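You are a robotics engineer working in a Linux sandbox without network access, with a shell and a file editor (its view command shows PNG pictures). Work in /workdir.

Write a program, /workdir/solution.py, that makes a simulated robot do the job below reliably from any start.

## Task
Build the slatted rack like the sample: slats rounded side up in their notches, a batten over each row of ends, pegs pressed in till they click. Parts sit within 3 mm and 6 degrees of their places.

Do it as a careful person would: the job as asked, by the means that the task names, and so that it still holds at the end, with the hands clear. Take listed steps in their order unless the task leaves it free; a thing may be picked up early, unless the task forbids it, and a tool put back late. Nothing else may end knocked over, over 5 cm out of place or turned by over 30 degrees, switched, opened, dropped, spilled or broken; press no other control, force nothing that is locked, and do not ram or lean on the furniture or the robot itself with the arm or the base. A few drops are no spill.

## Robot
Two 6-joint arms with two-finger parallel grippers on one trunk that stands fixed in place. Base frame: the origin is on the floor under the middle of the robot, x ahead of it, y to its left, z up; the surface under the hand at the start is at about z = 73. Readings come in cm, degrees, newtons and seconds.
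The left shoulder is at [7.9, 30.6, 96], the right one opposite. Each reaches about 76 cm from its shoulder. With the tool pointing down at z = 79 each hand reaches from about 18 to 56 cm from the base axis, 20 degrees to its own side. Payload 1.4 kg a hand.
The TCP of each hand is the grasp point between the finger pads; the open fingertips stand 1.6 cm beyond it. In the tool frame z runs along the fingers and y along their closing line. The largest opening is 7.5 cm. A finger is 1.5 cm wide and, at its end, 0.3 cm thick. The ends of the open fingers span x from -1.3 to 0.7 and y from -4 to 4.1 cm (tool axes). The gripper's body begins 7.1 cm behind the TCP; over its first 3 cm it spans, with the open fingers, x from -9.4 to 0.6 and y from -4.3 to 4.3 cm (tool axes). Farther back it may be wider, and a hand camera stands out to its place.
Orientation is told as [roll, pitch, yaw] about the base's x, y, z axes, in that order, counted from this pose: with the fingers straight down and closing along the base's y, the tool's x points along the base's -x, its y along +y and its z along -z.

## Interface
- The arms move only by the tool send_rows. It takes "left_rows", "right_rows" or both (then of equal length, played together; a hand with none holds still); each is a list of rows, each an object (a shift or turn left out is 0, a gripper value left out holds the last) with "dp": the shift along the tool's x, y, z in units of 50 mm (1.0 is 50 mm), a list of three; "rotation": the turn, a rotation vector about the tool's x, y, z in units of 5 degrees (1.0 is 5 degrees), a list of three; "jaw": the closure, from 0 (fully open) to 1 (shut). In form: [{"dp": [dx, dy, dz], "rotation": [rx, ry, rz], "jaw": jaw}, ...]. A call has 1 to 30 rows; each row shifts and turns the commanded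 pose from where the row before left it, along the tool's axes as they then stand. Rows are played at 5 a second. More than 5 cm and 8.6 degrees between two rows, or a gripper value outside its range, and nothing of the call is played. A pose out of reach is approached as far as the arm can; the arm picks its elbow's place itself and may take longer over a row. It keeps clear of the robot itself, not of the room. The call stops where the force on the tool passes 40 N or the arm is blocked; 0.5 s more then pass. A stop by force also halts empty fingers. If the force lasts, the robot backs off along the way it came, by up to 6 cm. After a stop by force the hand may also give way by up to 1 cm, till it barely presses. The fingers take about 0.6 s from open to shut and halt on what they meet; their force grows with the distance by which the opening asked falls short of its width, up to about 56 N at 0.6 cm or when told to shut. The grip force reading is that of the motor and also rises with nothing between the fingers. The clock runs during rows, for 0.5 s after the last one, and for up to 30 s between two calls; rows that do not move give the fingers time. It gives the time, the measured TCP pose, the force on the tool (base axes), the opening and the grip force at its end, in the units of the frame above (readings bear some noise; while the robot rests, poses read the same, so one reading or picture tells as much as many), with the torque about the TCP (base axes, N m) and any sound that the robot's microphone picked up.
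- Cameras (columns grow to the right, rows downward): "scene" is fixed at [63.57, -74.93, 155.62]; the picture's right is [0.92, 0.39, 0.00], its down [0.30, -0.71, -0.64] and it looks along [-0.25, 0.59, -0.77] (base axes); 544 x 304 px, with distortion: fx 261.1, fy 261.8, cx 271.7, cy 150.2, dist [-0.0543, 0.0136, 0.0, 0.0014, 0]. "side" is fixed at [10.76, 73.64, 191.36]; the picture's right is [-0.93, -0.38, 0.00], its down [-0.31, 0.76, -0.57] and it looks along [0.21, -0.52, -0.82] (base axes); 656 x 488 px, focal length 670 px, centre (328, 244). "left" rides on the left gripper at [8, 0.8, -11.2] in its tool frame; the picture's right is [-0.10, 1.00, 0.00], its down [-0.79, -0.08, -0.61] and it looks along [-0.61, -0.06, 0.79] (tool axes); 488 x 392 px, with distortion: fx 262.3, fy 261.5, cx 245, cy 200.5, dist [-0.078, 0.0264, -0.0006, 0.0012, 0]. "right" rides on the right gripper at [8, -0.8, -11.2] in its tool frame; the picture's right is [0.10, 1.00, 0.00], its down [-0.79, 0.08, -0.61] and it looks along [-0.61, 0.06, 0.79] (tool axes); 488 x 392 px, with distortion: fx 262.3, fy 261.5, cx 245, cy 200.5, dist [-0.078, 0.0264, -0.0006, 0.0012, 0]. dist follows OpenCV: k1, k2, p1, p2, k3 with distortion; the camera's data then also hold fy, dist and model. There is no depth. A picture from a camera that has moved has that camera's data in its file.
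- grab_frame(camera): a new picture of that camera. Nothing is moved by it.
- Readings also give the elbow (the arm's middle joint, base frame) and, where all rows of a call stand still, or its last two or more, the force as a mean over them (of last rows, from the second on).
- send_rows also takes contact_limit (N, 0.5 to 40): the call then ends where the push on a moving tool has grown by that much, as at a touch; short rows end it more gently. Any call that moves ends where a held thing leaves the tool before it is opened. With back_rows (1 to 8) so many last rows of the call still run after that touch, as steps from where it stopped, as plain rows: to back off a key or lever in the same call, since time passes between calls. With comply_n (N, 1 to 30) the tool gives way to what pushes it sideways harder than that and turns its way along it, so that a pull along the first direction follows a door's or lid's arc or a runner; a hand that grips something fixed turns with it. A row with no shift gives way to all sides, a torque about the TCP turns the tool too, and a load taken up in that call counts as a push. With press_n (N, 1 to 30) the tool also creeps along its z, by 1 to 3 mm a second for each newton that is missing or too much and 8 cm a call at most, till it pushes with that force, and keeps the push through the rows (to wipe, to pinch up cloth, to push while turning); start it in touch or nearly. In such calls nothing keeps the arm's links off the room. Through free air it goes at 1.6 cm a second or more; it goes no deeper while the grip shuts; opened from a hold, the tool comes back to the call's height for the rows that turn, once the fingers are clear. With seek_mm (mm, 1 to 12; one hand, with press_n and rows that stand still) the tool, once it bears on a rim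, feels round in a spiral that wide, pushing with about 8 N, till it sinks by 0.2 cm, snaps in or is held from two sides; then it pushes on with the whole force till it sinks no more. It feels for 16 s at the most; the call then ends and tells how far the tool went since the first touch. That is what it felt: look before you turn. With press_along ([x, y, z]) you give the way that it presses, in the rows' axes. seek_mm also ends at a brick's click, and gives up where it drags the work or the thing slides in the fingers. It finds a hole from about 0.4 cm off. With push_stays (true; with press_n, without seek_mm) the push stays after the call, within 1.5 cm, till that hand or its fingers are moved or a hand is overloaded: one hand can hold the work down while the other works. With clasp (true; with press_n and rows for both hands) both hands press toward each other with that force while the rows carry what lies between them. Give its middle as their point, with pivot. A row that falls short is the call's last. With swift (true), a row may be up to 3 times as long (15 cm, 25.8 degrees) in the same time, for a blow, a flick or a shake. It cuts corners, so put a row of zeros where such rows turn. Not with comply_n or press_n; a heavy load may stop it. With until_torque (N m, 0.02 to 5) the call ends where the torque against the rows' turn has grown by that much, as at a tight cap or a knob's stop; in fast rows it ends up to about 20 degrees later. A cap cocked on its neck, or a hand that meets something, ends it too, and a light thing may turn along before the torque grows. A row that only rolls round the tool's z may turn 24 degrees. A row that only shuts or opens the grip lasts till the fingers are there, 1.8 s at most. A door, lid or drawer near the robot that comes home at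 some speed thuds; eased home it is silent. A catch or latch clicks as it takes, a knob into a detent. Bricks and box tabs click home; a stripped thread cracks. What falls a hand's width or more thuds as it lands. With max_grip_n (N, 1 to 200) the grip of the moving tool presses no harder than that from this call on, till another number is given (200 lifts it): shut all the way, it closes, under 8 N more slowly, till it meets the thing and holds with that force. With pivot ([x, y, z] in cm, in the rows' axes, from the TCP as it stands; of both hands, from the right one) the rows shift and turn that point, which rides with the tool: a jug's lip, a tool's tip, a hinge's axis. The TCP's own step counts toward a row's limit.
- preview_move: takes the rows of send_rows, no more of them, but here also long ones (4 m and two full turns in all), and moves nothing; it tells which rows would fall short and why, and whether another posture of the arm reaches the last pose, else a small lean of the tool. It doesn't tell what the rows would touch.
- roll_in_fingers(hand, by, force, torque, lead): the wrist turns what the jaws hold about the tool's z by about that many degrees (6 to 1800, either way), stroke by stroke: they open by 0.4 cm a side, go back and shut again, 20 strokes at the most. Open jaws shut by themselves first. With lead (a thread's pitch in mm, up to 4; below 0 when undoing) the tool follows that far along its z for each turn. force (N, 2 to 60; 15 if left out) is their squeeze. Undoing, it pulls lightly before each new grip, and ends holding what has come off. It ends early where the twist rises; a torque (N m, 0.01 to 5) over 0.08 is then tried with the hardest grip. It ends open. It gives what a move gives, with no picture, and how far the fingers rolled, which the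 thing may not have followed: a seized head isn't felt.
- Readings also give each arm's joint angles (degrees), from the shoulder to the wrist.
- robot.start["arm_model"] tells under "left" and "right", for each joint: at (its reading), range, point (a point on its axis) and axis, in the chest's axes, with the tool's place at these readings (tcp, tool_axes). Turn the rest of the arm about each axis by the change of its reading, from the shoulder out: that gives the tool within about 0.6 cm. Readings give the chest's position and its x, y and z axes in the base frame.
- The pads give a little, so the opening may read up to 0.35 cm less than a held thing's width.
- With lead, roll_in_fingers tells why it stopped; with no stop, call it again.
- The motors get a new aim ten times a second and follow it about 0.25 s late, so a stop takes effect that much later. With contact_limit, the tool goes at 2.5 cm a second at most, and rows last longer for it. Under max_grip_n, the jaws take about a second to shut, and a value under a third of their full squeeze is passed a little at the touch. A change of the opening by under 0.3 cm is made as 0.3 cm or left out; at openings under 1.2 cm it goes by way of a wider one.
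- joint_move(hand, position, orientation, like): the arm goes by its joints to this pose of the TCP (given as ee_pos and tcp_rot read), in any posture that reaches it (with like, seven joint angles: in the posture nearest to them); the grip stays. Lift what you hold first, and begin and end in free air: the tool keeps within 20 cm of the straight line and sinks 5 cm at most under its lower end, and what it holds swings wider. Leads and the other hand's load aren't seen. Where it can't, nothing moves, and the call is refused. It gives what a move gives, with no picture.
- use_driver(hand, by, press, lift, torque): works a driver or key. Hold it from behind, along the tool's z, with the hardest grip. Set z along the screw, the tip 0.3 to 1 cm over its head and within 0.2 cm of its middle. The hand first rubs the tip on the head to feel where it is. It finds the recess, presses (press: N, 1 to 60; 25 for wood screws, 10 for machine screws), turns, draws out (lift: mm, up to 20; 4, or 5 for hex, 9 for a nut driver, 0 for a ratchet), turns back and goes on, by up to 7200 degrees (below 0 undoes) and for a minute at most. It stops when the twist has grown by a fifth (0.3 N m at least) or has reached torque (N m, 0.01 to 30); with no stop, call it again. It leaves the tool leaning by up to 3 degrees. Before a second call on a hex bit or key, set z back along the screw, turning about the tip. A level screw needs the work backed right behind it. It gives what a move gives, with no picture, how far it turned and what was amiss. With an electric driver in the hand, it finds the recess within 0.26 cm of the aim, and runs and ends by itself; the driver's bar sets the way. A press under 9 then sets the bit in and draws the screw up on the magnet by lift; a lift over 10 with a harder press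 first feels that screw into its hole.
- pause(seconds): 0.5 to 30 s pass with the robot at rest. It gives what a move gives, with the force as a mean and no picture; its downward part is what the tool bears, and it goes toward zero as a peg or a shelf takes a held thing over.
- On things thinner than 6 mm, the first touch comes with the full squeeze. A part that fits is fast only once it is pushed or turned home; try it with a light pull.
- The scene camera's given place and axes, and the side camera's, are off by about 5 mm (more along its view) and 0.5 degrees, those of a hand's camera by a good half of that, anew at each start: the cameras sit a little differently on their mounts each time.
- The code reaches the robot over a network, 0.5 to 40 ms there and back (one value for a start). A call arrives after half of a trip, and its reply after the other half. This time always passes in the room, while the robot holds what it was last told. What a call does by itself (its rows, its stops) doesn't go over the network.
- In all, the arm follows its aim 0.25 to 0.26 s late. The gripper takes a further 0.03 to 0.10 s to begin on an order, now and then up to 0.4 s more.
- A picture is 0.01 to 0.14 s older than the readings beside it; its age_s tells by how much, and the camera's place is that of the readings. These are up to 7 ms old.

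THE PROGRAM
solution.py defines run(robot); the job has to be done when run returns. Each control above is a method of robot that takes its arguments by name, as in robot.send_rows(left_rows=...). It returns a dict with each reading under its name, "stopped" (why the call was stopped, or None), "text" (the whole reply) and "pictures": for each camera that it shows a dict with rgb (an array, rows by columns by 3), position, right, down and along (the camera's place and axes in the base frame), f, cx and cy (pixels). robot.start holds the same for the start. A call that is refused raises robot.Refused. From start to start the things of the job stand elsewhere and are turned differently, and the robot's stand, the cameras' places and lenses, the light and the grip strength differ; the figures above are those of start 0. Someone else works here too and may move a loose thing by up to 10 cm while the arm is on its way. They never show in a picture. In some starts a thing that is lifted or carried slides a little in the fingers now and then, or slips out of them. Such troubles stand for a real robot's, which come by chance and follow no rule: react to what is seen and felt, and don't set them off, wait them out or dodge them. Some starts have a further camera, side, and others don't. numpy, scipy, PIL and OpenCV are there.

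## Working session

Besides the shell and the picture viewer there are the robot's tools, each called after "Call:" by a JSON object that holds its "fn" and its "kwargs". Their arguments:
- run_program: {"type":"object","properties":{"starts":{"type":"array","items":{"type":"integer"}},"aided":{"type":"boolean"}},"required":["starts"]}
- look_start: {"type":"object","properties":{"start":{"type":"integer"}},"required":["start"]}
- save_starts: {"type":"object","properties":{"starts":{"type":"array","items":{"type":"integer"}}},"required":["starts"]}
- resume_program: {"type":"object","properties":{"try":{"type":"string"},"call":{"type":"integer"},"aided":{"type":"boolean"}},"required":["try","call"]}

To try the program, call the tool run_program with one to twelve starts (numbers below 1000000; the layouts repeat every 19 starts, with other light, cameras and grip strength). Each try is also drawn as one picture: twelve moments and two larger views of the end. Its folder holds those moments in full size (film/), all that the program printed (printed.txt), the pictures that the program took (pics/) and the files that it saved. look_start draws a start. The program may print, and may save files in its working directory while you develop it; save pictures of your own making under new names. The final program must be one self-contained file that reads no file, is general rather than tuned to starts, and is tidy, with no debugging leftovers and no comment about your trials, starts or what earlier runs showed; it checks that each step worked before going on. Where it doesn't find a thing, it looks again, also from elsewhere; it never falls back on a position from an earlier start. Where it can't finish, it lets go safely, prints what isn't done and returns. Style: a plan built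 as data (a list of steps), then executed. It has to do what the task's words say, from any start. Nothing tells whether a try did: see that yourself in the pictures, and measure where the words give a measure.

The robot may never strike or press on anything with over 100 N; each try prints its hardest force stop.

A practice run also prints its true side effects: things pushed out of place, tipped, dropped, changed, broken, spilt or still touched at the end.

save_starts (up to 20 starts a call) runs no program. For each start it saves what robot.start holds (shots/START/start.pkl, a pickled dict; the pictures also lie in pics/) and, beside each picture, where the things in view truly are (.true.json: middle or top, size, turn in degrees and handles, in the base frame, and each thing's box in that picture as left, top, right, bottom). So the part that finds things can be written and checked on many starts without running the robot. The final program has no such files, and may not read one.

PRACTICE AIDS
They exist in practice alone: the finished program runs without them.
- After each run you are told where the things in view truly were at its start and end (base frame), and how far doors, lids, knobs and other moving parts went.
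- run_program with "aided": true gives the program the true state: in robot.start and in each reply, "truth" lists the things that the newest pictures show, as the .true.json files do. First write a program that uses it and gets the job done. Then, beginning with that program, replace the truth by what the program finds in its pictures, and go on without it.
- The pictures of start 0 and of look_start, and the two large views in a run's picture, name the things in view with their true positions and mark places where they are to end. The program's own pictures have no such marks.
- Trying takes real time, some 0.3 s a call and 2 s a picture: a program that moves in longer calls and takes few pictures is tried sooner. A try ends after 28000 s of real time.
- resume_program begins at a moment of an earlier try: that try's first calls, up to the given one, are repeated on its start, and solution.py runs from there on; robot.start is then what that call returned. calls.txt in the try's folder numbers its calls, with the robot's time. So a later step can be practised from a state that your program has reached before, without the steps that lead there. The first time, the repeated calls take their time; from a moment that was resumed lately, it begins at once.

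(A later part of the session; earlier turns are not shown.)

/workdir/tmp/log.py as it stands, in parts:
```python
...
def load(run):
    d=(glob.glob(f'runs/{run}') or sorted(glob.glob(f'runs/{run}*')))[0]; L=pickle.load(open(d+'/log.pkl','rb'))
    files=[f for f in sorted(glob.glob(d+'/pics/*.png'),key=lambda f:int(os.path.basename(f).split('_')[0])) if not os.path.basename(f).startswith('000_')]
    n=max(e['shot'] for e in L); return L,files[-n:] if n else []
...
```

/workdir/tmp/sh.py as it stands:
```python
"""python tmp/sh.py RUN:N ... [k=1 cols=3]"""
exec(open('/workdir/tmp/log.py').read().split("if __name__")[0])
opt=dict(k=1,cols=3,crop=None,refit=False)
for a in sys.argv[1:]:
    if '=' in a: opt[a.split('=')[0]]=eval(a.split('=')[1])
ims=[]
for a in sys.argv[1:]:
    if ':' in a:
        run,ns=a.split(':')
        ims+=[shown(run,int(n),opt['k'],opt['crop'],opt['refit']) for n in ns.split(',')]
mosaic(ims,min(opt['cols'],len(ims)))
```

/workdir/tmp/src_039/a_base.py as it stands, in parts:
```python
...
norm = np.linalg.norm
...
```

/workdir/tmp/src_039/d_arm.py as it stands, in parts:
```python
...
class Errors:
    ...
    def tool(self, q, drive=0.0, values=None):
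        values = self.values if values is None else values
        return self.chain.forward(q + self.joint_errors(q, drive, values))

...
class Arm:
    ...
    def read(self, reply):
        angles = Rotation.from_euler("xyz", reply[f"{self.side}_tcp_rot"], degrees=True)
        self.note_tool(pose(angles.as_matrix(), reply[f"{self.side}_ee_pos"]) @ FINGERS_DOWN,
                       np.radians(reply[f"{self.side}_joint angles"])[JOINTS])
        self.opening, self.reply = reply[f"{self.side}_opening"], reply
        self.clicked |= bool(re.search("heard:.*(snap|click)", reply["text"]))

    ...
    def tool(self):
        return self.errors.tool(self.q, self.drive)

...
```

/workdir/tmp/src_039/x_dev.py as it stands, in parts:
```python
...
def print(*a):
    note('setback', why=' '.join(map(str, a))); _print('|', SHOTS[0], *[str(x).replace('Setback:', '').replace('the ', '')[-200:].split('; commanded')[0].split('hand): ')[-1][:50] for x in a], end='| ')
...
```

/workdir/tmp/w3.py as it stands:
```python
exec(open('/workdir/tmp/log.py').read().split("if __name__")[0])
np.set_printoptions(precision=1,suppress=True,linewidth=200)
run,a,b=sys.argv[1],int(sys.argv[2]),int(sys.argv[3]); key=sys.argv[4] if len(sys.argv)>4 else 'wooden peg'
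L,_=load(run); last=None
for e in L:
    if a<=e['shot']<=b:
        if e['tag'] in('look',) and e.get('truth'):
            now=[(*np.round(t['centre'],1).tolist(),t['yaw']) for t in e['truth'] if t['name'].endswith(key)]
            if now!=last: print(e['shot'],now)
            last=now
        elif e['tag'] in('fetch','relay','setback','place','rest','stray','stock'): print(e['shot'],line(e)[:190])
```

View /workdir/tmp/a.png

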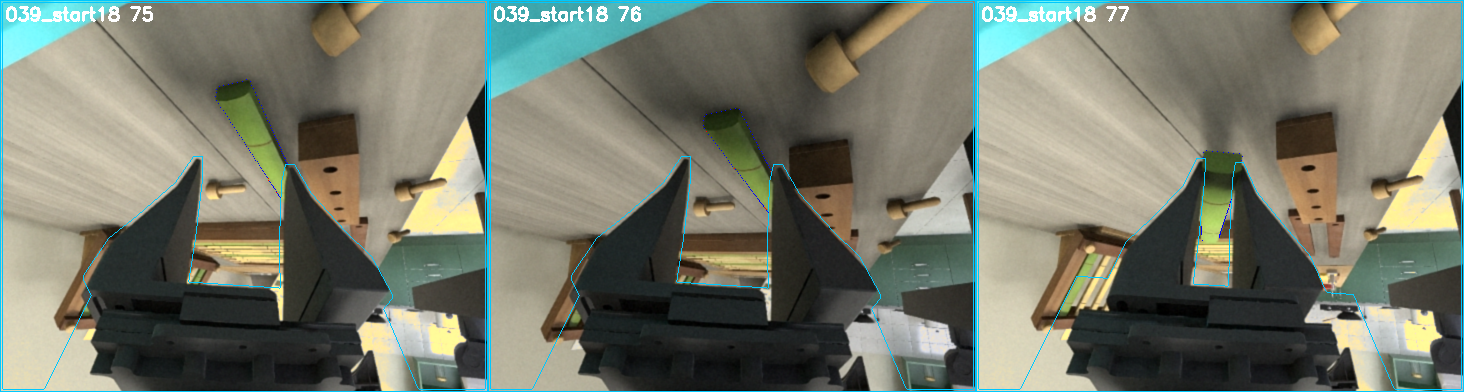

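```bash
cd /workdir && python tmp/w3.py 039_start15 170 245 2>/dev/null | grep -v "rest top" | cut -c1-170 | head -60
```

```text
170 [(42.6, -48.0, 73.9, -35.0), (35.0, -48.5, 73.9, -91.0), (46.0, -40.0, 73.7, 117.0), (43.2, -32.0, 73.7, -31.0)]
172 place name=set_peg near right peg
173 fetch side=right cost=5.29 least=0.6 along=-0.45 yaw=0 lean=30 at=[35.86, -46.52, 73.77] lane=0
177 [(42.6, -48.0, 73.9, -35.0), (35.3, -48.4, 78.4, -123.0), (46.0, -40.0, 73.7, 117.0), (43.2, -32.0, 73.7, -31.0)]
177 setback why=Setback: the peg lies badly in the fingers
178 [(42.6, -48.0, 73.9, -35.0), (52.8, -42.8, 73.7, 52.0), (46.0, -40.0, 73.7, 117.0), (43.2, -32.0, 73.7, -31.0)]
197 stock
197 place name=set_peg near right peg
198 fetch side=right cost=7.29 least=0.86 along=-0.45 yaw=0 lean=30 at=[52.56, -41.88, 73.96] lane=0
202 [(42.6, -48.0, 73.9, -35.0), (52.7, -42.8, 78.2, 56.0), (46.0, -40.0, 73.7, 117.0), (43.2, -32.0, 73.7, -31.0)]
203 [(42.6, -48.0, 73.9, -35.0), (47.5, -21.2, 81.2, -79.0), (46.0, -40.0, 73.7, 117.0), (43.2, -32.0, 73.7, -31.0)]
204 [(42.6, -48.0, 73.9, -35.0), (47.0, -21.1, 79.3, -79.0), (46.0, -40.0, 73.7, 117.0), (43.2, -32.0, 73.7, -31.0)]
205 [(42.6, -48.0, 73.9, -35.0), (47.3, -21.2, 79.5, -78.0), (46.0, -40.0, 73.7, 117.0), (43.2, -32.0, 73.7, -31.0)]
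205 place name=set_peg near left peg
206 [(42.6, -48.0, 73.9, -35.0), (47.1, -21.1, 76.3, -79.0), (46.0, -40.0, 73.7, 117.0), (43.2, -32.0, 73.7, -31.0)]
206 relay side=right cost=4.3 direct=62.84 yaw=180 lean=-10 skew=0 at=[46.92, -40.06, 73.59] to=[40.0, -2.0, 74.0] heading=-30.0
210 [(42.6, -48.0, 73.9, -35.0), (47.1, -21.1, 76.3, -79.0), (45.6, -39.7, 77.6, 154.0), (43.2, -32.0, 73.7, -31.0)]
210 fetch side=right cost=3.3 least=0.47 along=-0.45 yaw=180 lean=-39 at=[40.07, -1.99, 74.44] lane=0
211 [(42.6, -48.0, 73.9, -35.0), (47.1, -21.1, 76.3, -79.0), (41.0, -3.7, 73.7, 31.0), (43.2, -32.0, 73.7, -31.0)]
214 [(42.6, -48.0, 73.9, -35.0), (47.1, -21.1, 76.3, -79.0), (41.0, -4.0, 77.0, 36.0), (43.2, -32.0, 73.7, -31.0)]
215 [(42.6, -48.0, 73.9, -35.0), (47.1, -21.1, 76.3, -79.0), (49.2, 11.3, 80.5, -136.0), (43.2, -32.0, 73.7, -31.0)]
216 [(42.6, -48.0, 73.9, -35.0), (47.1, -21.1, 76.3, -79.0), (49.3, 11.6, 79.5, -137.0), (43.2, -32.0, 73.7, -31.0)]
216 place name=lay_out_peg far left peg
216 relay side=right cost=46.0 direct=None yaw=0 lean=-10 skew=0 at=[42.29, -30.29, 73.68] to=[44.0, -2.0, 74.0] heading=90.0
217 [(42.6, -48.0, 73.9, -35.0), (47.1, -21.1, 76.3, -79.0), (49.1, 11.4, 76.3, -138.0), (43.2, -32.0, 73.7, -31.0)]
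219 setback why=Setback: the right arm is held back
239 stock
239 place name=lay_out_peg far left peg
239 relay side=right cost=44.85 direct=None yaw=0 lean=10 skew=0 at=[42.86, -30.34, 73.74] to=[44.0, -2.0, 74.0] heading=90.0
242 setback why=Setback: the peg is not where it was
```

```bash
cd /workdir && python tmp/log.py 039_start21 list 138 163 place fetch relay rest dip tip steer batten push setback 2>/dev/null | cut -c1-150 | head -60
```

```text
138 batten miss=[[-0.02, -0.08, 0.0], [-0.0, -0.08, 0.01]]
138 place name=set_peg far right peg
139 batten miss=[[-0.12, -0.05, -0.01], [-0.03, -0.05, -0.01]]
139 fetch side=right cost=0.72 least=0.72 along=-0.45 yaw=180 lean=-39 at=[39.83, -25.89, 74.24] lane=0
142 rest top=7.02 aside=[(np.float64(8.4), np.float64(0.61)), (np.float64(8.6), np.float64(0.61))] at=[39.6, -25.75, 73.92]
144 steer miss=[[-0.12, -0.12, 2.04]]
145 steer miss=[[-0.01, -0.11, -0.14]]
145 dip at=[0.26, 0.04, -0.3] error=[-0.0, 0.0]
145 tip force=3 at=[-0.0, 0.0, -0.37]
146 batten miss=[[-0.12, -0.04, -0.01], [-0.05, -0.04, -0.01]]
147 steer miss=[[-0.15, -0.15, 2.06]]
148 steer miss=[[-0.11, -0.19, -0.25]]
149 steer miss=[[0.08, -0.05, 0.17]]
149 dip at=[-0.08, -0.13, -0.33] error=[-0.06, 0.24]
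149 tip force=3 at=[-0.31, -0.02, -0.41]
150 batten miss=[[-0.12, -0.05, -0.02], [-0.03, -0.05, -0.01]]
151 steer miss=[[-0.1, -0.05, 2.12]]
152 steer miss=[[0.03, -0.11, -0.01]]
152 dip at=[-0.15, 0.01, -0.38] error=[0.06, -0.24]
152 tip force=3 at=[-0.24, 0.28, -0.47]
153 batten miss=[[-0.14, -0.05, -0.02], [-0.04, -0.05, -0.01]]
154 steer miss=[[0.05, -0.21, 2.37]]
155 steer miss=[[-0.0, -0.12, -0.12]]
155 dip at=[0.43, 0.09, -0.16] error=[-0.0, 0.0]
155 tip force=3 at=[0.15, 0.02, -0.39]
156 batten miss=[[-0.11, -0.05, -0.02], [-0.01, -0.05, -0.02]]
157 steer miss=[[-0.05, -0.13, 2.3]]
158 steer miss=[[0.03, -0.02, -0.02]]
158 dip at=[0.21, -0.07, -0.04] error=[-0.13, 0.48]
158 tip force=3 at=[-0.15, -0.3, -0.31]
159 batten miss=[[-0.1, -0.05, -0.03], [-0.02, -0.05, -0.02]]
160 steer miss=[[-0.05, -0.11, 2.13]]
161 steer miss=[[0.07, -0.02, 0.04]]
161 dip at=[0.27, 0.05, -0.12] error=[0.13, -0.48]
161 tip force=3 at=[0.16, 0.56, -0.37]
162 batten miss=[[-0.11, -0.06, -0.03], [-0.01, -0.06, -0.02]]
162 setback why=Setback: the peg does not go into the batten's hole
```

```bash
cd /workdir && python tmp/w3.py 039_start21 138 165 2>/dev/null | cut -c1-130 | head -24; python tmp/log.py 039_start21 list 142 145 fit rest 2>/dev/null| cut -c1-120 | head -30; python tmp/sh.py 039_start21:142,143,145,149,152,155 k=1 cols=3
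```

```text
138 [(41.6, -25.1, 73.7, 143.0), (40.3, 24.8, 73.7, 9.0), (36.4, -15.8, 76.4, -120.0), (37.7, 16.8, 76.4, 119.0)]
138 place name=set_peg far right peg
139 fetch side=right cost=0.72 least=0.72 along=-0.45 yaw=180 lean=-39 at=[39.83, -25.89, 74.24] lane=0
142 rest top=7.02 aside=[(np.float64(8.4), np.float64(0.61)), (np.float64(8.6), np.float64(0.61))] at=[39.6, -25.75, 73.92]
143 [(41.5, -25.1, 78.0, 134.0), (40.3, 24.8, 73.7, 9.0), (36.4, -15.8, 76.4, -120.0), (37.7, 16.8, 76.4, 119.0)]
144 [(53.4, -16.9, 82.0, -73.0), (40.3, 24.8, 73.7, 9.0), (36.4, -15.8, 76.4, -120.0), (37.7, 16.8, 76.4, 119.0)]
145 [(53.5, -16.9, 80.0, -73.0), (40.3, 24.8, 73.7, 9.0), (36.4, -15.8, 76.4, -120.0), (37.7, 16.8, 76.4, 119.0)]
146 [(35.5, -2.4, 86.6, -156.0), (40.3, 24.8, 73.7, 9.0), (36.4, -15.8, 76.4, -120.0), (37.7, 16.8, 76.4, 119.0)]
147 [(53.3, -16.6, 82.2, -73.0), (40.3, 24.8, 73.7, 9.0), (36.4, -15.8, 76.4, -120.0), (37.7, 16.8, 76.4, 119.0)]
148 [(53.4, -16.7, 79.9, -73.0), (40.3, 24.8, 73.7, 9.0), (36.4, -15.8, 76.4, -120.0), (37.7, 16.8, 76.4, 119.0)]
149 [(53.5, -16.6, 80.3, -73.0), (40.3, 24.8, 73.7, 9.0), (36.4, -15.8, 76.4, -120.0), (37.7, 16.8, 76.4, 119.0)]
150 [(35.5, -2.8, 86.2, -156.0), (40.3, 24.8, 73.7, 9.0), (36.4, -15.8, 76.4, -120.0), (37.7, 16.8, 76.4, 119.0)]
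151 [(53.5, -17.0, 82.3, -72.0), (40.3, 24.8, 73.7, 9.0), (36.4, -15.8, 76.4, -120.0), (37.7, 16.8, 76.4, 119.0)]
152 [(53.6, -17.1, 80.1, -73.0), (40.3, 24.8, 73.7, 9.0), (36.4, -15.8, 76.4, -120.0), (37.7, 16.8, 76.4, 119.0)]
153 [(35.5, -2.4, 86.5, -156.0), (40.3, 24.8, 73.7, 9.0), (36.4, -15.8, 76.4, -120.0), (37.7, 16.8, 76.4, 119.0)]
154 [(53.6, -17.0, 82.5, -72.0), (40.3, 24.8, 73.7, 9.0), (36.4, -15.8, 76.4, -120.0), (37.7, 16.8, 76.4, 119.0)]
155 [(53.5, -16.9, 80.0, -72.0), (40.3, 24.8, 73.7, 9.0), (36.4, -15.8, 76.4, -120.0), (37.7, 16.8, 76.4, 119.0)]
156 [(35.7, -2.6, 86.5, -155.0), (40.3, 24.8, 73.7, 9.0), (36.4, -15.8, 76.4, -120.0), (37.7, 16.8, 76.4, 119.0)]
157 [(53.3, -16.4, 82.4, -72.0), (40.3, 24.8, 73.7, 9.0), (36.4, -15.8, 76.4, -120.0), (37.7, 16.8, 76.4, 119.0)]
158 [(53.5, -16.3, 80.1, -72.0), (40.3, 24.8, 73.7, 9.0), (36.4, -15.8, 76.4, -120.0), (37.7, 16.8, 76.4, 119.0)]
159 [(35.7, -2.7, 86.8, -155.0), (40.3, 24.8, 73.7, 9.0), (36.4, -15.8, 76.4, -120.0), (37.7, 16.8, 76.4, 119.0)]
160 [(53.6, -17.4, 82.2, -71.0), (40.3, 24.8, 73.7, 9.0), (36.4, -15.8, 76.4, -120.0), (37.7, 16.8, 76.4, 119.0)]
161 [(53.7, -17.3, 80.2, -71.0), (40.3, 24.8, 73.7, 9.0), (36.4, -15.8, 76.4, -120.0), (37.7, 16.8, 76.4, 119.0)]
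162 [(35.8, -2.6, 86.6, -154.0), (40.3, 24.8, 73.7, 9.0), (36.4, -15.8, 76.4, -120.0), (37.7, 16.8, 76.4, 119.0)]
142 fit peg 0.86 d[ 0.01 -0.07 -0.03  0.03  0.45  0.35] at [ 39.6  -25.75  73.92]
142 fit peg 0.61 d[-0.16 -0.09  0.19  0.01  8.41  0.51] at [ 39.68 -25.92  74.1 ]
142 fit peg 0.61 d[-0.2  -0.07  0.16  0.   -3.91  0.4 ] at [ 39.67 -25.92  74.12]
142 rest top=7.02 aside=[(np.float64(8.4), np.float64(0.61)), (np.float64(8.6), np.float64(0.61))] at=[39.6, -25.75, 73.
143 fit peg 0.46 d[ 0.03  0.04  0.01  0.   -0.01  0.12] at [ 39.55 -25.62  78.39]
143 fit peg 0.47 d[ 0.72  0.04  0.01  0.   -0.02  0.17] at [ 39.55 -25.62  78.39]
143 fit peg 0.47 d[-0.66  0.04 -0.    0.   -0.01  0.14] at [ 39.55 -25.61  78.38]
143 fit peg 0.19 d[ 0.05  0.04  0.    0.   -0.    0.09] at [ 39.51 -26.96  78.68]
143 fit peg 0.22 d[ 0.41  0.05 -0.    0.   -0.    0.05] at [ 39.6  -23.87  77.99]
143 fit peg 0.02 d[ 0.51  0.04  0.01 -0.   -0.    0.05] at [ 39.5  -27.2   78.74]
143 fit peg 0.22 d[-0.27  0.05 -0.01  0.01 -0.    0.05] at [ 39.6  -23.87  77.98]
143 fit peg 0.09 d[ 0.83  0.04  0.01  0.   -0.    0.01] at [ 39.48 -27.57  78.82]
143 fit peg 0.07 d[-0.22  0.07 -0.01  0.   -0.    0.11] at [ 39.61 -23.13  77.82]
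144 fit frame 0.78 d[-0.05  0.18 -0.09 -0.07  0.61  0.04] at [43.37  1.   73.53]
144 fit peg 0.38 d[ 0.02  0.    0.01 -0.   -0.18  0.01] at [ 51.38 -15.72  83.65]
144 fit peg 0.42 d[-0.01  0.    0.01  0.   -0.01  0.13] at [ 51.38 -15.73  83.68]
144 fit peg 0.49 d[ 0.64 -0.    0.   -0.    0.    0.1 ] at [ 51.37 -15.72  83.73]
144 fit peg 0.48 d[-0.48  0.01  0.01  0.   -0.01 -0.15] at [ 51.38 -15.72  83.45]
144 fit peg 0.40 d[ 0.7  -0.01  0.01 -0.   -0.01 -0.01] at [ 51.37 -15.74  84.37]
144 fit peg 0.31 d[-0.59 -0.   -0.01 -0.    0.01  0.03] at [ 51.37 -15.7   82.86]
144 fit peg 0.26 d[-0.18  0.17 -0.01 -0.    0.    0.07] at [ 51.54 -15.69  85.95]
144 fit peg 0.21 d[ 0.04  0.04 -0.01  0.    0.01 -0.09] at [ 51.41 -15.68  81.53]
144 fit peg 0.33 d[ 0.43  0.16 -0.01 -0.    0.01  0.14] at [ 51.53 -15.7   86.04]
144 fit peg 0.24 d[-0.65 -0.21  0.   -0.01 -0.01  0.15] at [ 51.17 -15.75  81.52]
145 fit frame 0.70 d[-0.1   0.01 -0.02  0.04  0.19 -0.04] at [43.27  1.02 73.51]
145 fit peg 0.54 d[ 0.15 -0.02  0.06 -0.   -0.18 -0.01] at [ 51.39 -15.69  81.42]
145 fit peg 0.50 d[ 0.19 -0.03  0.02 -0.   -0.02 -0.15] at [ 51.37 -15.65  81.38]
145 fit peg 0.42 d[ 0.44 -0.03  0.02 -0.01 -0.    0.  ] at [ 51.37 -15.66  81.84]
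145 fit peg 0.47 d[-0.26 -0.03 -0.02 -0.    0.01 -0.06] at [ 51.36 -15.62  81.14]
145 fit peg 0.48 d[ 0.63 -0.04  0.01 -0.01 -0.01  0.  ] at [ 51.36 -15.66  82.34]
```

View /workdir/tmp/a.png

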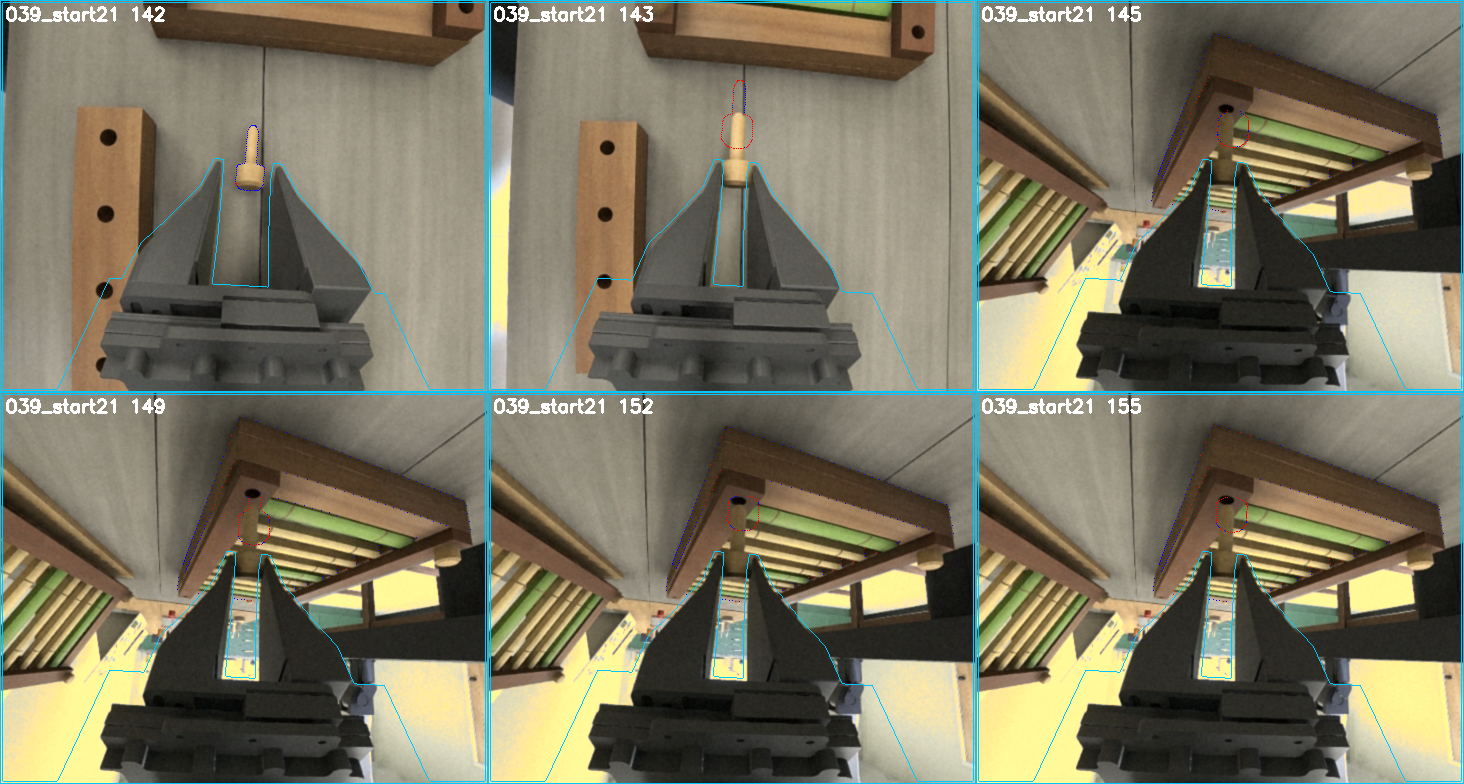

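```bash
cd /workdir && cat > tmp/p9.py <<'EOF'
exec(open('/workdir/tmp/log.py').read().split("if __name__")[0])
np.set_printoptions(precision=2,suppress=True,linewidth=200)
runs=sorted(os.path.basename(r) for r in glob.glob('runs/0[23]*') if os.path.basename(r)[:3]>='027')
first=0;n=0
for run in runs:
    try: L,_=load(run)
    except Exception as e: continue
    seq=[];tool=None;name=None
    def flush():
        global first,n
        if seq:
            n+=1; first+=len(seq)==1
            if len(seq)>1: print(run,name,' '.join(seq))
        seq.clear()
    for i,e in enumerate(L):
        if e['tag']=='send': tool=e['tool']
        if e['tag'] in('place','setback'): flush(); name=e.get('name','')[8:]
        if e['tag']=='dip':
            t=next((x for x in L[i:i+8] if x['tag']=='tip'),None)
            if t is None: continue
            ahead=np.cross(tool[:3,1],(0,0,1))[:2]; ahead/=norm(ahead)
            d=-t['at'][2]-0.1
            lean=np.degrees(np.arccos(-tool[2,2]))
            if not seq: name+=f' lean{lean:.0f}{"+" if tool[:2,2]@ahead>0 else "-"}'
            seq.append(f"{np.array(e['error'])@ahead:+.2f}:{'IN' if d>0.4 else f'{d:+.2f}'}")
    flush()
print(first,n)
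EOF
python tmp/p9.py 2>&1 | cut -c1-170 | tail -60
```

```text
Traceback (most recent call last):
  File "/workdir/tmp/p9.py", line 25, in <module>
    seq.append(f"{np.array(e['error'])@ahead:+.2f}:{'IN' if d>0.4 else f'{d:+.2f}'}")
                           ~^^^^^^^^^
KeyError: 'error'
```

```bash
cd /workdir && sed -i "s/if t is None: continue/if t is None or 'error' not in e: continue/" tmp/p9.py && python tmp/p9.py 2>&1 | cut -c1-170 | tail -60
```

```text
037_start20 near right peg lean48- +0.00:-0.13 +0.25:IN
037_start21 near left peg lean39+ +0.00:+0.05 +0.25:IN
037_start21 far right peg lean61- +0.00:+0.20 +0.25:+0.34 -0.25:+0.13 +0.00:IN
038_start20 far left peg lean48- +0.00:-0.19 +0.25:-0.07 -0.25:IN
039_start17 near right peg lean60+ +0.00:-0.20 +0.25:-0.24 -0.25:IN
039_start20 far right peg lean39+ +0.00:-0.08 +0.25:IN
039_start21 far right peg lean39+ +0.00:+0.27 +0.25:+0.31 -0.25:+0.37 +0.00:+0.29 +0.50:+0.21 -0.50:+0.27
039_start23 far right peg lean39+ +0.00:+0.11 +0.25:IN
29 37
```

```bash
cd /workdir && python tmp/log.py 039_start15 list 217 220 fit send reach setback 2>/dev/null | sed 's/\["right joints allow.*\]//' | cut -c1-170 | head -24;  python tmp/w3.py 039_start15 240 303 2>/dev/null | grep -v "rest top" | cut -c1-130 | head -20; python tmp/sh.py 039_start15:217,218,219,241,242,264 k=1 cols=3
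```

```text
217 send right 21 t1370.6 [ 41.64 -30.06  79.  ] o3.0 F[-2.3, 0.3, 0.2] 
217 reach right miss[-0.24 -0.   -0.1 ] want[  0.23  20.43 -31.15  31.56  18.35  87.42] lack[-0.09  0.07 -0.5   0.13  0.01  0.12] 
218 fit peg 0.77 d[ 0.43  0.14  0.22  0.04 -1.93 -1.38] at [ 42.77 -30.38  73.82]
218 send right 3 t1371.9 [ 42.67 -30.11  77.63] o3.0 F[-2.9, 0.0, 3.7] 
218 reach right miss[0.31 0.03 0.5 ] want[-0.31  3.08 -1.14 -2.29 -0.11  1.31] lack[ 0.23  0.39  0.67 -0.59  0.46  0.1 ] 
219 fit peg 0.57 d[ 0.22  0.05 -0.09  0.01  0.25 -0.03] at [ 42.97 -30.45  73.7 ]
219 send right 11 t1374.7 [ 42.5  -30.12  77.54] o3.0 F[-1.1, -0.1, 13.9] 
219 setback why=Setback: the right arm is held back
219 send right 11 t1380.2 [ 29.19 -36.03  99.14] o3.0 F[1.8, 0.0, -0.1] 
219 reach right miss[ 0.18 -0.03  0.14] want[ -8.96 -52.87  25.33   9.34   2.37 -38.6 ] lack[-0.03 -0.05  0.37  0.08 -0.26 -0.32] 
219 send left 2 t1381.9 [28.74 35.92 98.89] o0.0 F[-0.1, 0.0, 0.4] ["left joints allow a turn about the tool's z of: [110.0, -140.0]"]
219 reach left miss[-0.25 -0.08 -0.1 ] want[ 0.21  0.17  0.05  0.04 -0.02 -0.2 ] lack[ 0.01  0.13 -0.38 -0.26  0.18  0.11] 
219 send right 3 t1383.7 [ 27.23 -42.17  94.68] o0.0 F[0.0, 0.5, 1.9] 
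219 reach right miss[ 0.22 -0.17 -0.32] want[-13.82   5.55   4.54  -4.76   0.71  -4.22] lack[ 0.14 -0.66 -0.06  0.73 -0.02  0.51] 
220 send right 7 t1385.7 [ 42.01 -46.01  96.9 ] o0.0 F[-3.7, 1.3, -2.3] 
220 reach right miss[ 0.   -0.01 -0.1 ] want[  3.75  24.91 -36.74   2.88  -1.92   4.42] lack[-0.08 -0.77  0.93 -0.88  0.06 -0.11] 
240 [(42.6, -48.0, 73.9, -35.0), (47.1, -21.1, 76.3, -79.0), (49.1, 11.4, 76.3, -138.0), (43.2, -32.0, 73.7, -31.0)]
242 setback why=Setback: the peg is not where it was
262 stock
262 place name=lay_out_peg far left peg
262 relay side=right cost=42.52 direct=None yaw=0 lean=-10 skew=0 at=[42.97, -30.74, 73.76] to=[44.0, -2.0, 74.0] heading=90.0
266 [(42.6, -48.0, 73.9, -35.0), (47.1, -21.1, 76.3, -79.0), (49.1, 11.4, 76.3, -138.0), (43.1, -31.9, 77.6, -34.0)]
266 relay side=left cost=1.67 direct=None yaw=180 lean=10 skew=0 at=[44.17, -1.85, 74.38] to=[44.0, 22.0, 74.0] heading=-120.0
267 [(42.6, -48.0, 73.9, -35.0), (47.1, -21.1, 76.3, -79.0), (49.1, 11.4, 76.3, -138.0), (43.7, -1.4, 73.7, 72.0)]
270 [(42.6, -48.0, 73.9, -35.0), (47.1, -21.1, 76.3, -79.0), (49.1, 11.4, 76.3, -138.0), (43.3, -1.1, 77.1, 33.0)]
270 fetch side=left cost=0.0 least=0 along=-0.45 yaw=180 lean=-39 at=[43.85, 22.03, 74.1] lane=9.0
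270 place name=lay_out_peg far right peg
270 relay side=right cost=1.0 direct=None yaw=0 lean=10 skew=0 at=[42.67, -46.71, 73.76] to=[48.0, -30.0, 74.0] heading=90.0
271 [(42.6, -48.0, 73.9, -35.0), (47.1, -21.1, 76.3, -79.0), (49.1, 11.4, 76.3, -138.0), (43.2, 19.8, 73.7, -179.0)]
274 [(42.3, -48.0, 77.6, -104.0), (47.1, -21.1, 76.3, -79.0), (49.1, 11.4, 76.3, -138.0), (43.2, 19.8, 73.7, -179.0)]
274 fetch side=right cost=0.0 least=0 along=-0.45 yaw=180 lean=-39 at=[48.2, -29.97, 74.19] lane=9.0
274 place name=draw_rack_near rack
275 [(48.0, -29.1, 73.7, 14.0), (47.1, -21.1, 76.3, -79.0), (49.1, 11.4, 76.3, -138.0), (43.2, 19.8, 73.7, -179.0)]
276 [(48.0, -29.1, 73.7, 14.0), (39.6, -19.9, 76.3, -81.0), (42.8, 12.5, 76.3, -140.0), (43.2, 19.8, 73.7, -179.0)]
276 place name=set_peg far right peg
277 fetch side=right cost=1.06 least=1.06 along=-0.45 yaw=180 lean=-39 at=[48.2, -29.97, 74.19] lane=0
```

View /workdir/tmp/a.png

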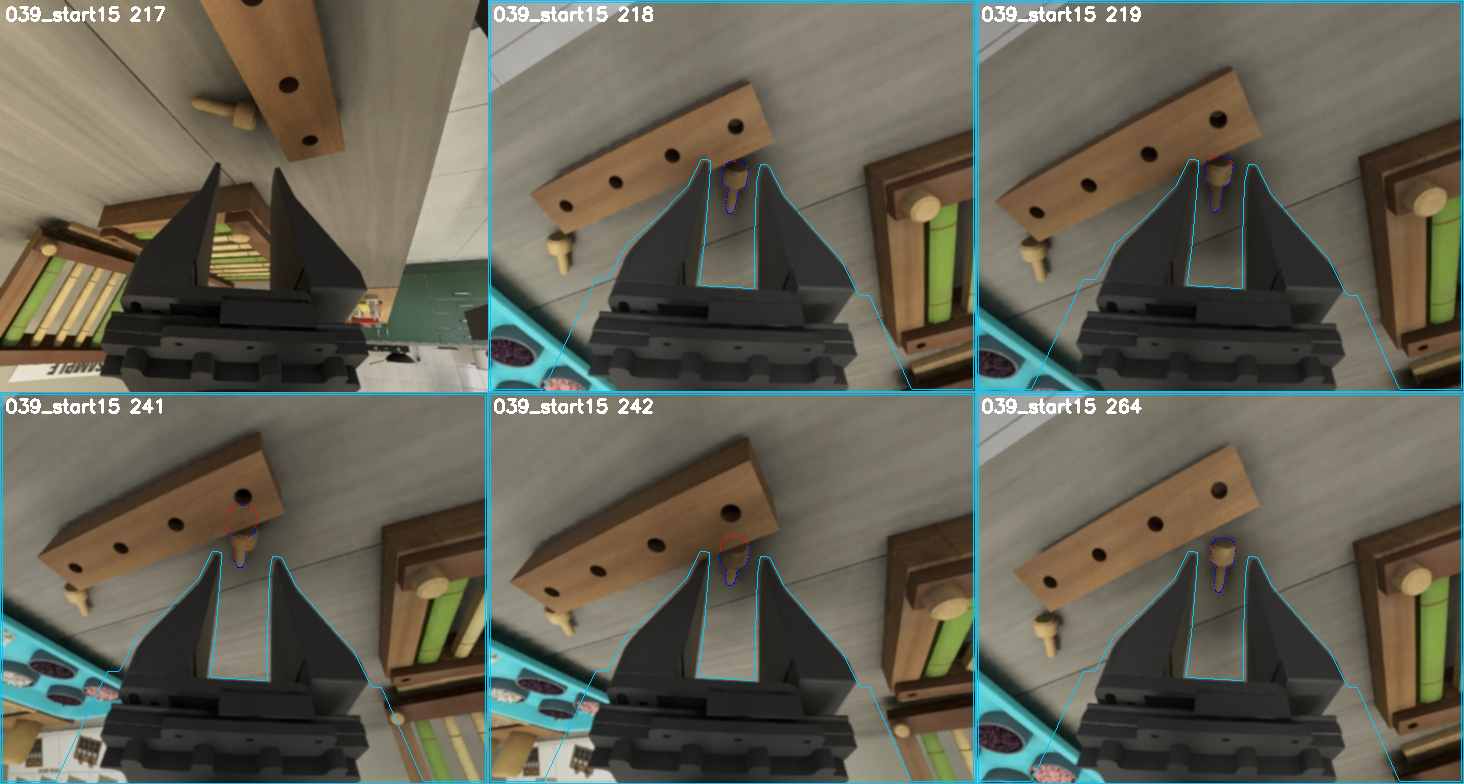

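```bash
cd /workdir && sed -n 1,145p src/b_shapes.py | grep -n -i "peg\|WIDTH\|FINGER" | cut -c1-170
```

```text
63:PEG_HEAD, PEG_TIP, PEG_RADIUS, PEG_RESTS = 0.7, 3.5, 0.9, (0, 12.5)
64:WIDTH = {"green slat": 2.0, "pale slat": 1.3, "batten": 2.4, "peg": 2 * PEG_RADIUS}
71:    halves = np.array([WIDTH[kind] / 2 + 0.07 for kind in PATTERN])
85:def slat_shape(width, colour, side=0.85, top=SLAT_TOP):
88:    corners = [(x, y * width / 2, z) for x in (-SLAT_HALF, SLAT_HALF) for y, z in outline]
93:    half = WIDTH["batten"] / 2
98:def peg_shape(top=0.7, chamfer=0.3, under=PEG_HEAD, shank=0.37, taper=0.4, tip=0.22):
99:    head = turned((-PEG_HEAD, top), (chamfer - PEG_HEAD, PEG_RADIUS), (under, PEG_RADIUS))
100:    stem = turned((under, shank), (PEG_TIP - taper, shank), (PEG_TIP, tip))
104:SHAPES = {"frame": frame_shape(), "batten": batten_shape(), "peg": peg_shape(),
105:          "green slat": slat_shape(WIDTH["green slat"], (120, 150, 55)),
106:          "pale slat": slat_shape(WIDTH["pale slat"], (215, 195, 130)),
107:          "edgewise slat": slat_shape(SLAT_TOP, (120, 150, 55), 1.9, WIDTH["green slat"])}
108:SHAPES["standing peg"] = Shape([apply(shift(z=PEG_HEAD) @ turn("y", -90), solid)
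109:                                for solid in SHAPES["peg"].solids], (190, 150, 95), gap=0.15)
112:def finger_solids(opening, sections):
113:    """Both fingers, from their cross sections (z, far x, near x, inner y, outer y)."""
119:def fingertips_shape():
120:    shape = Shape(finger_solids(FULL_OPENING, FINGER[:3]), (45, 45, 43), gap=0.2)
127:FINGER = [(1.6, -0.62, 0.6, 0, 0.27), (-1.14, -2.67, 0.67, 0, 0.69), (-3.5, -4.56, 0.62, 0.13, 1.7),
130:SHAPES["fingertips"] = fingertips_shape()
```

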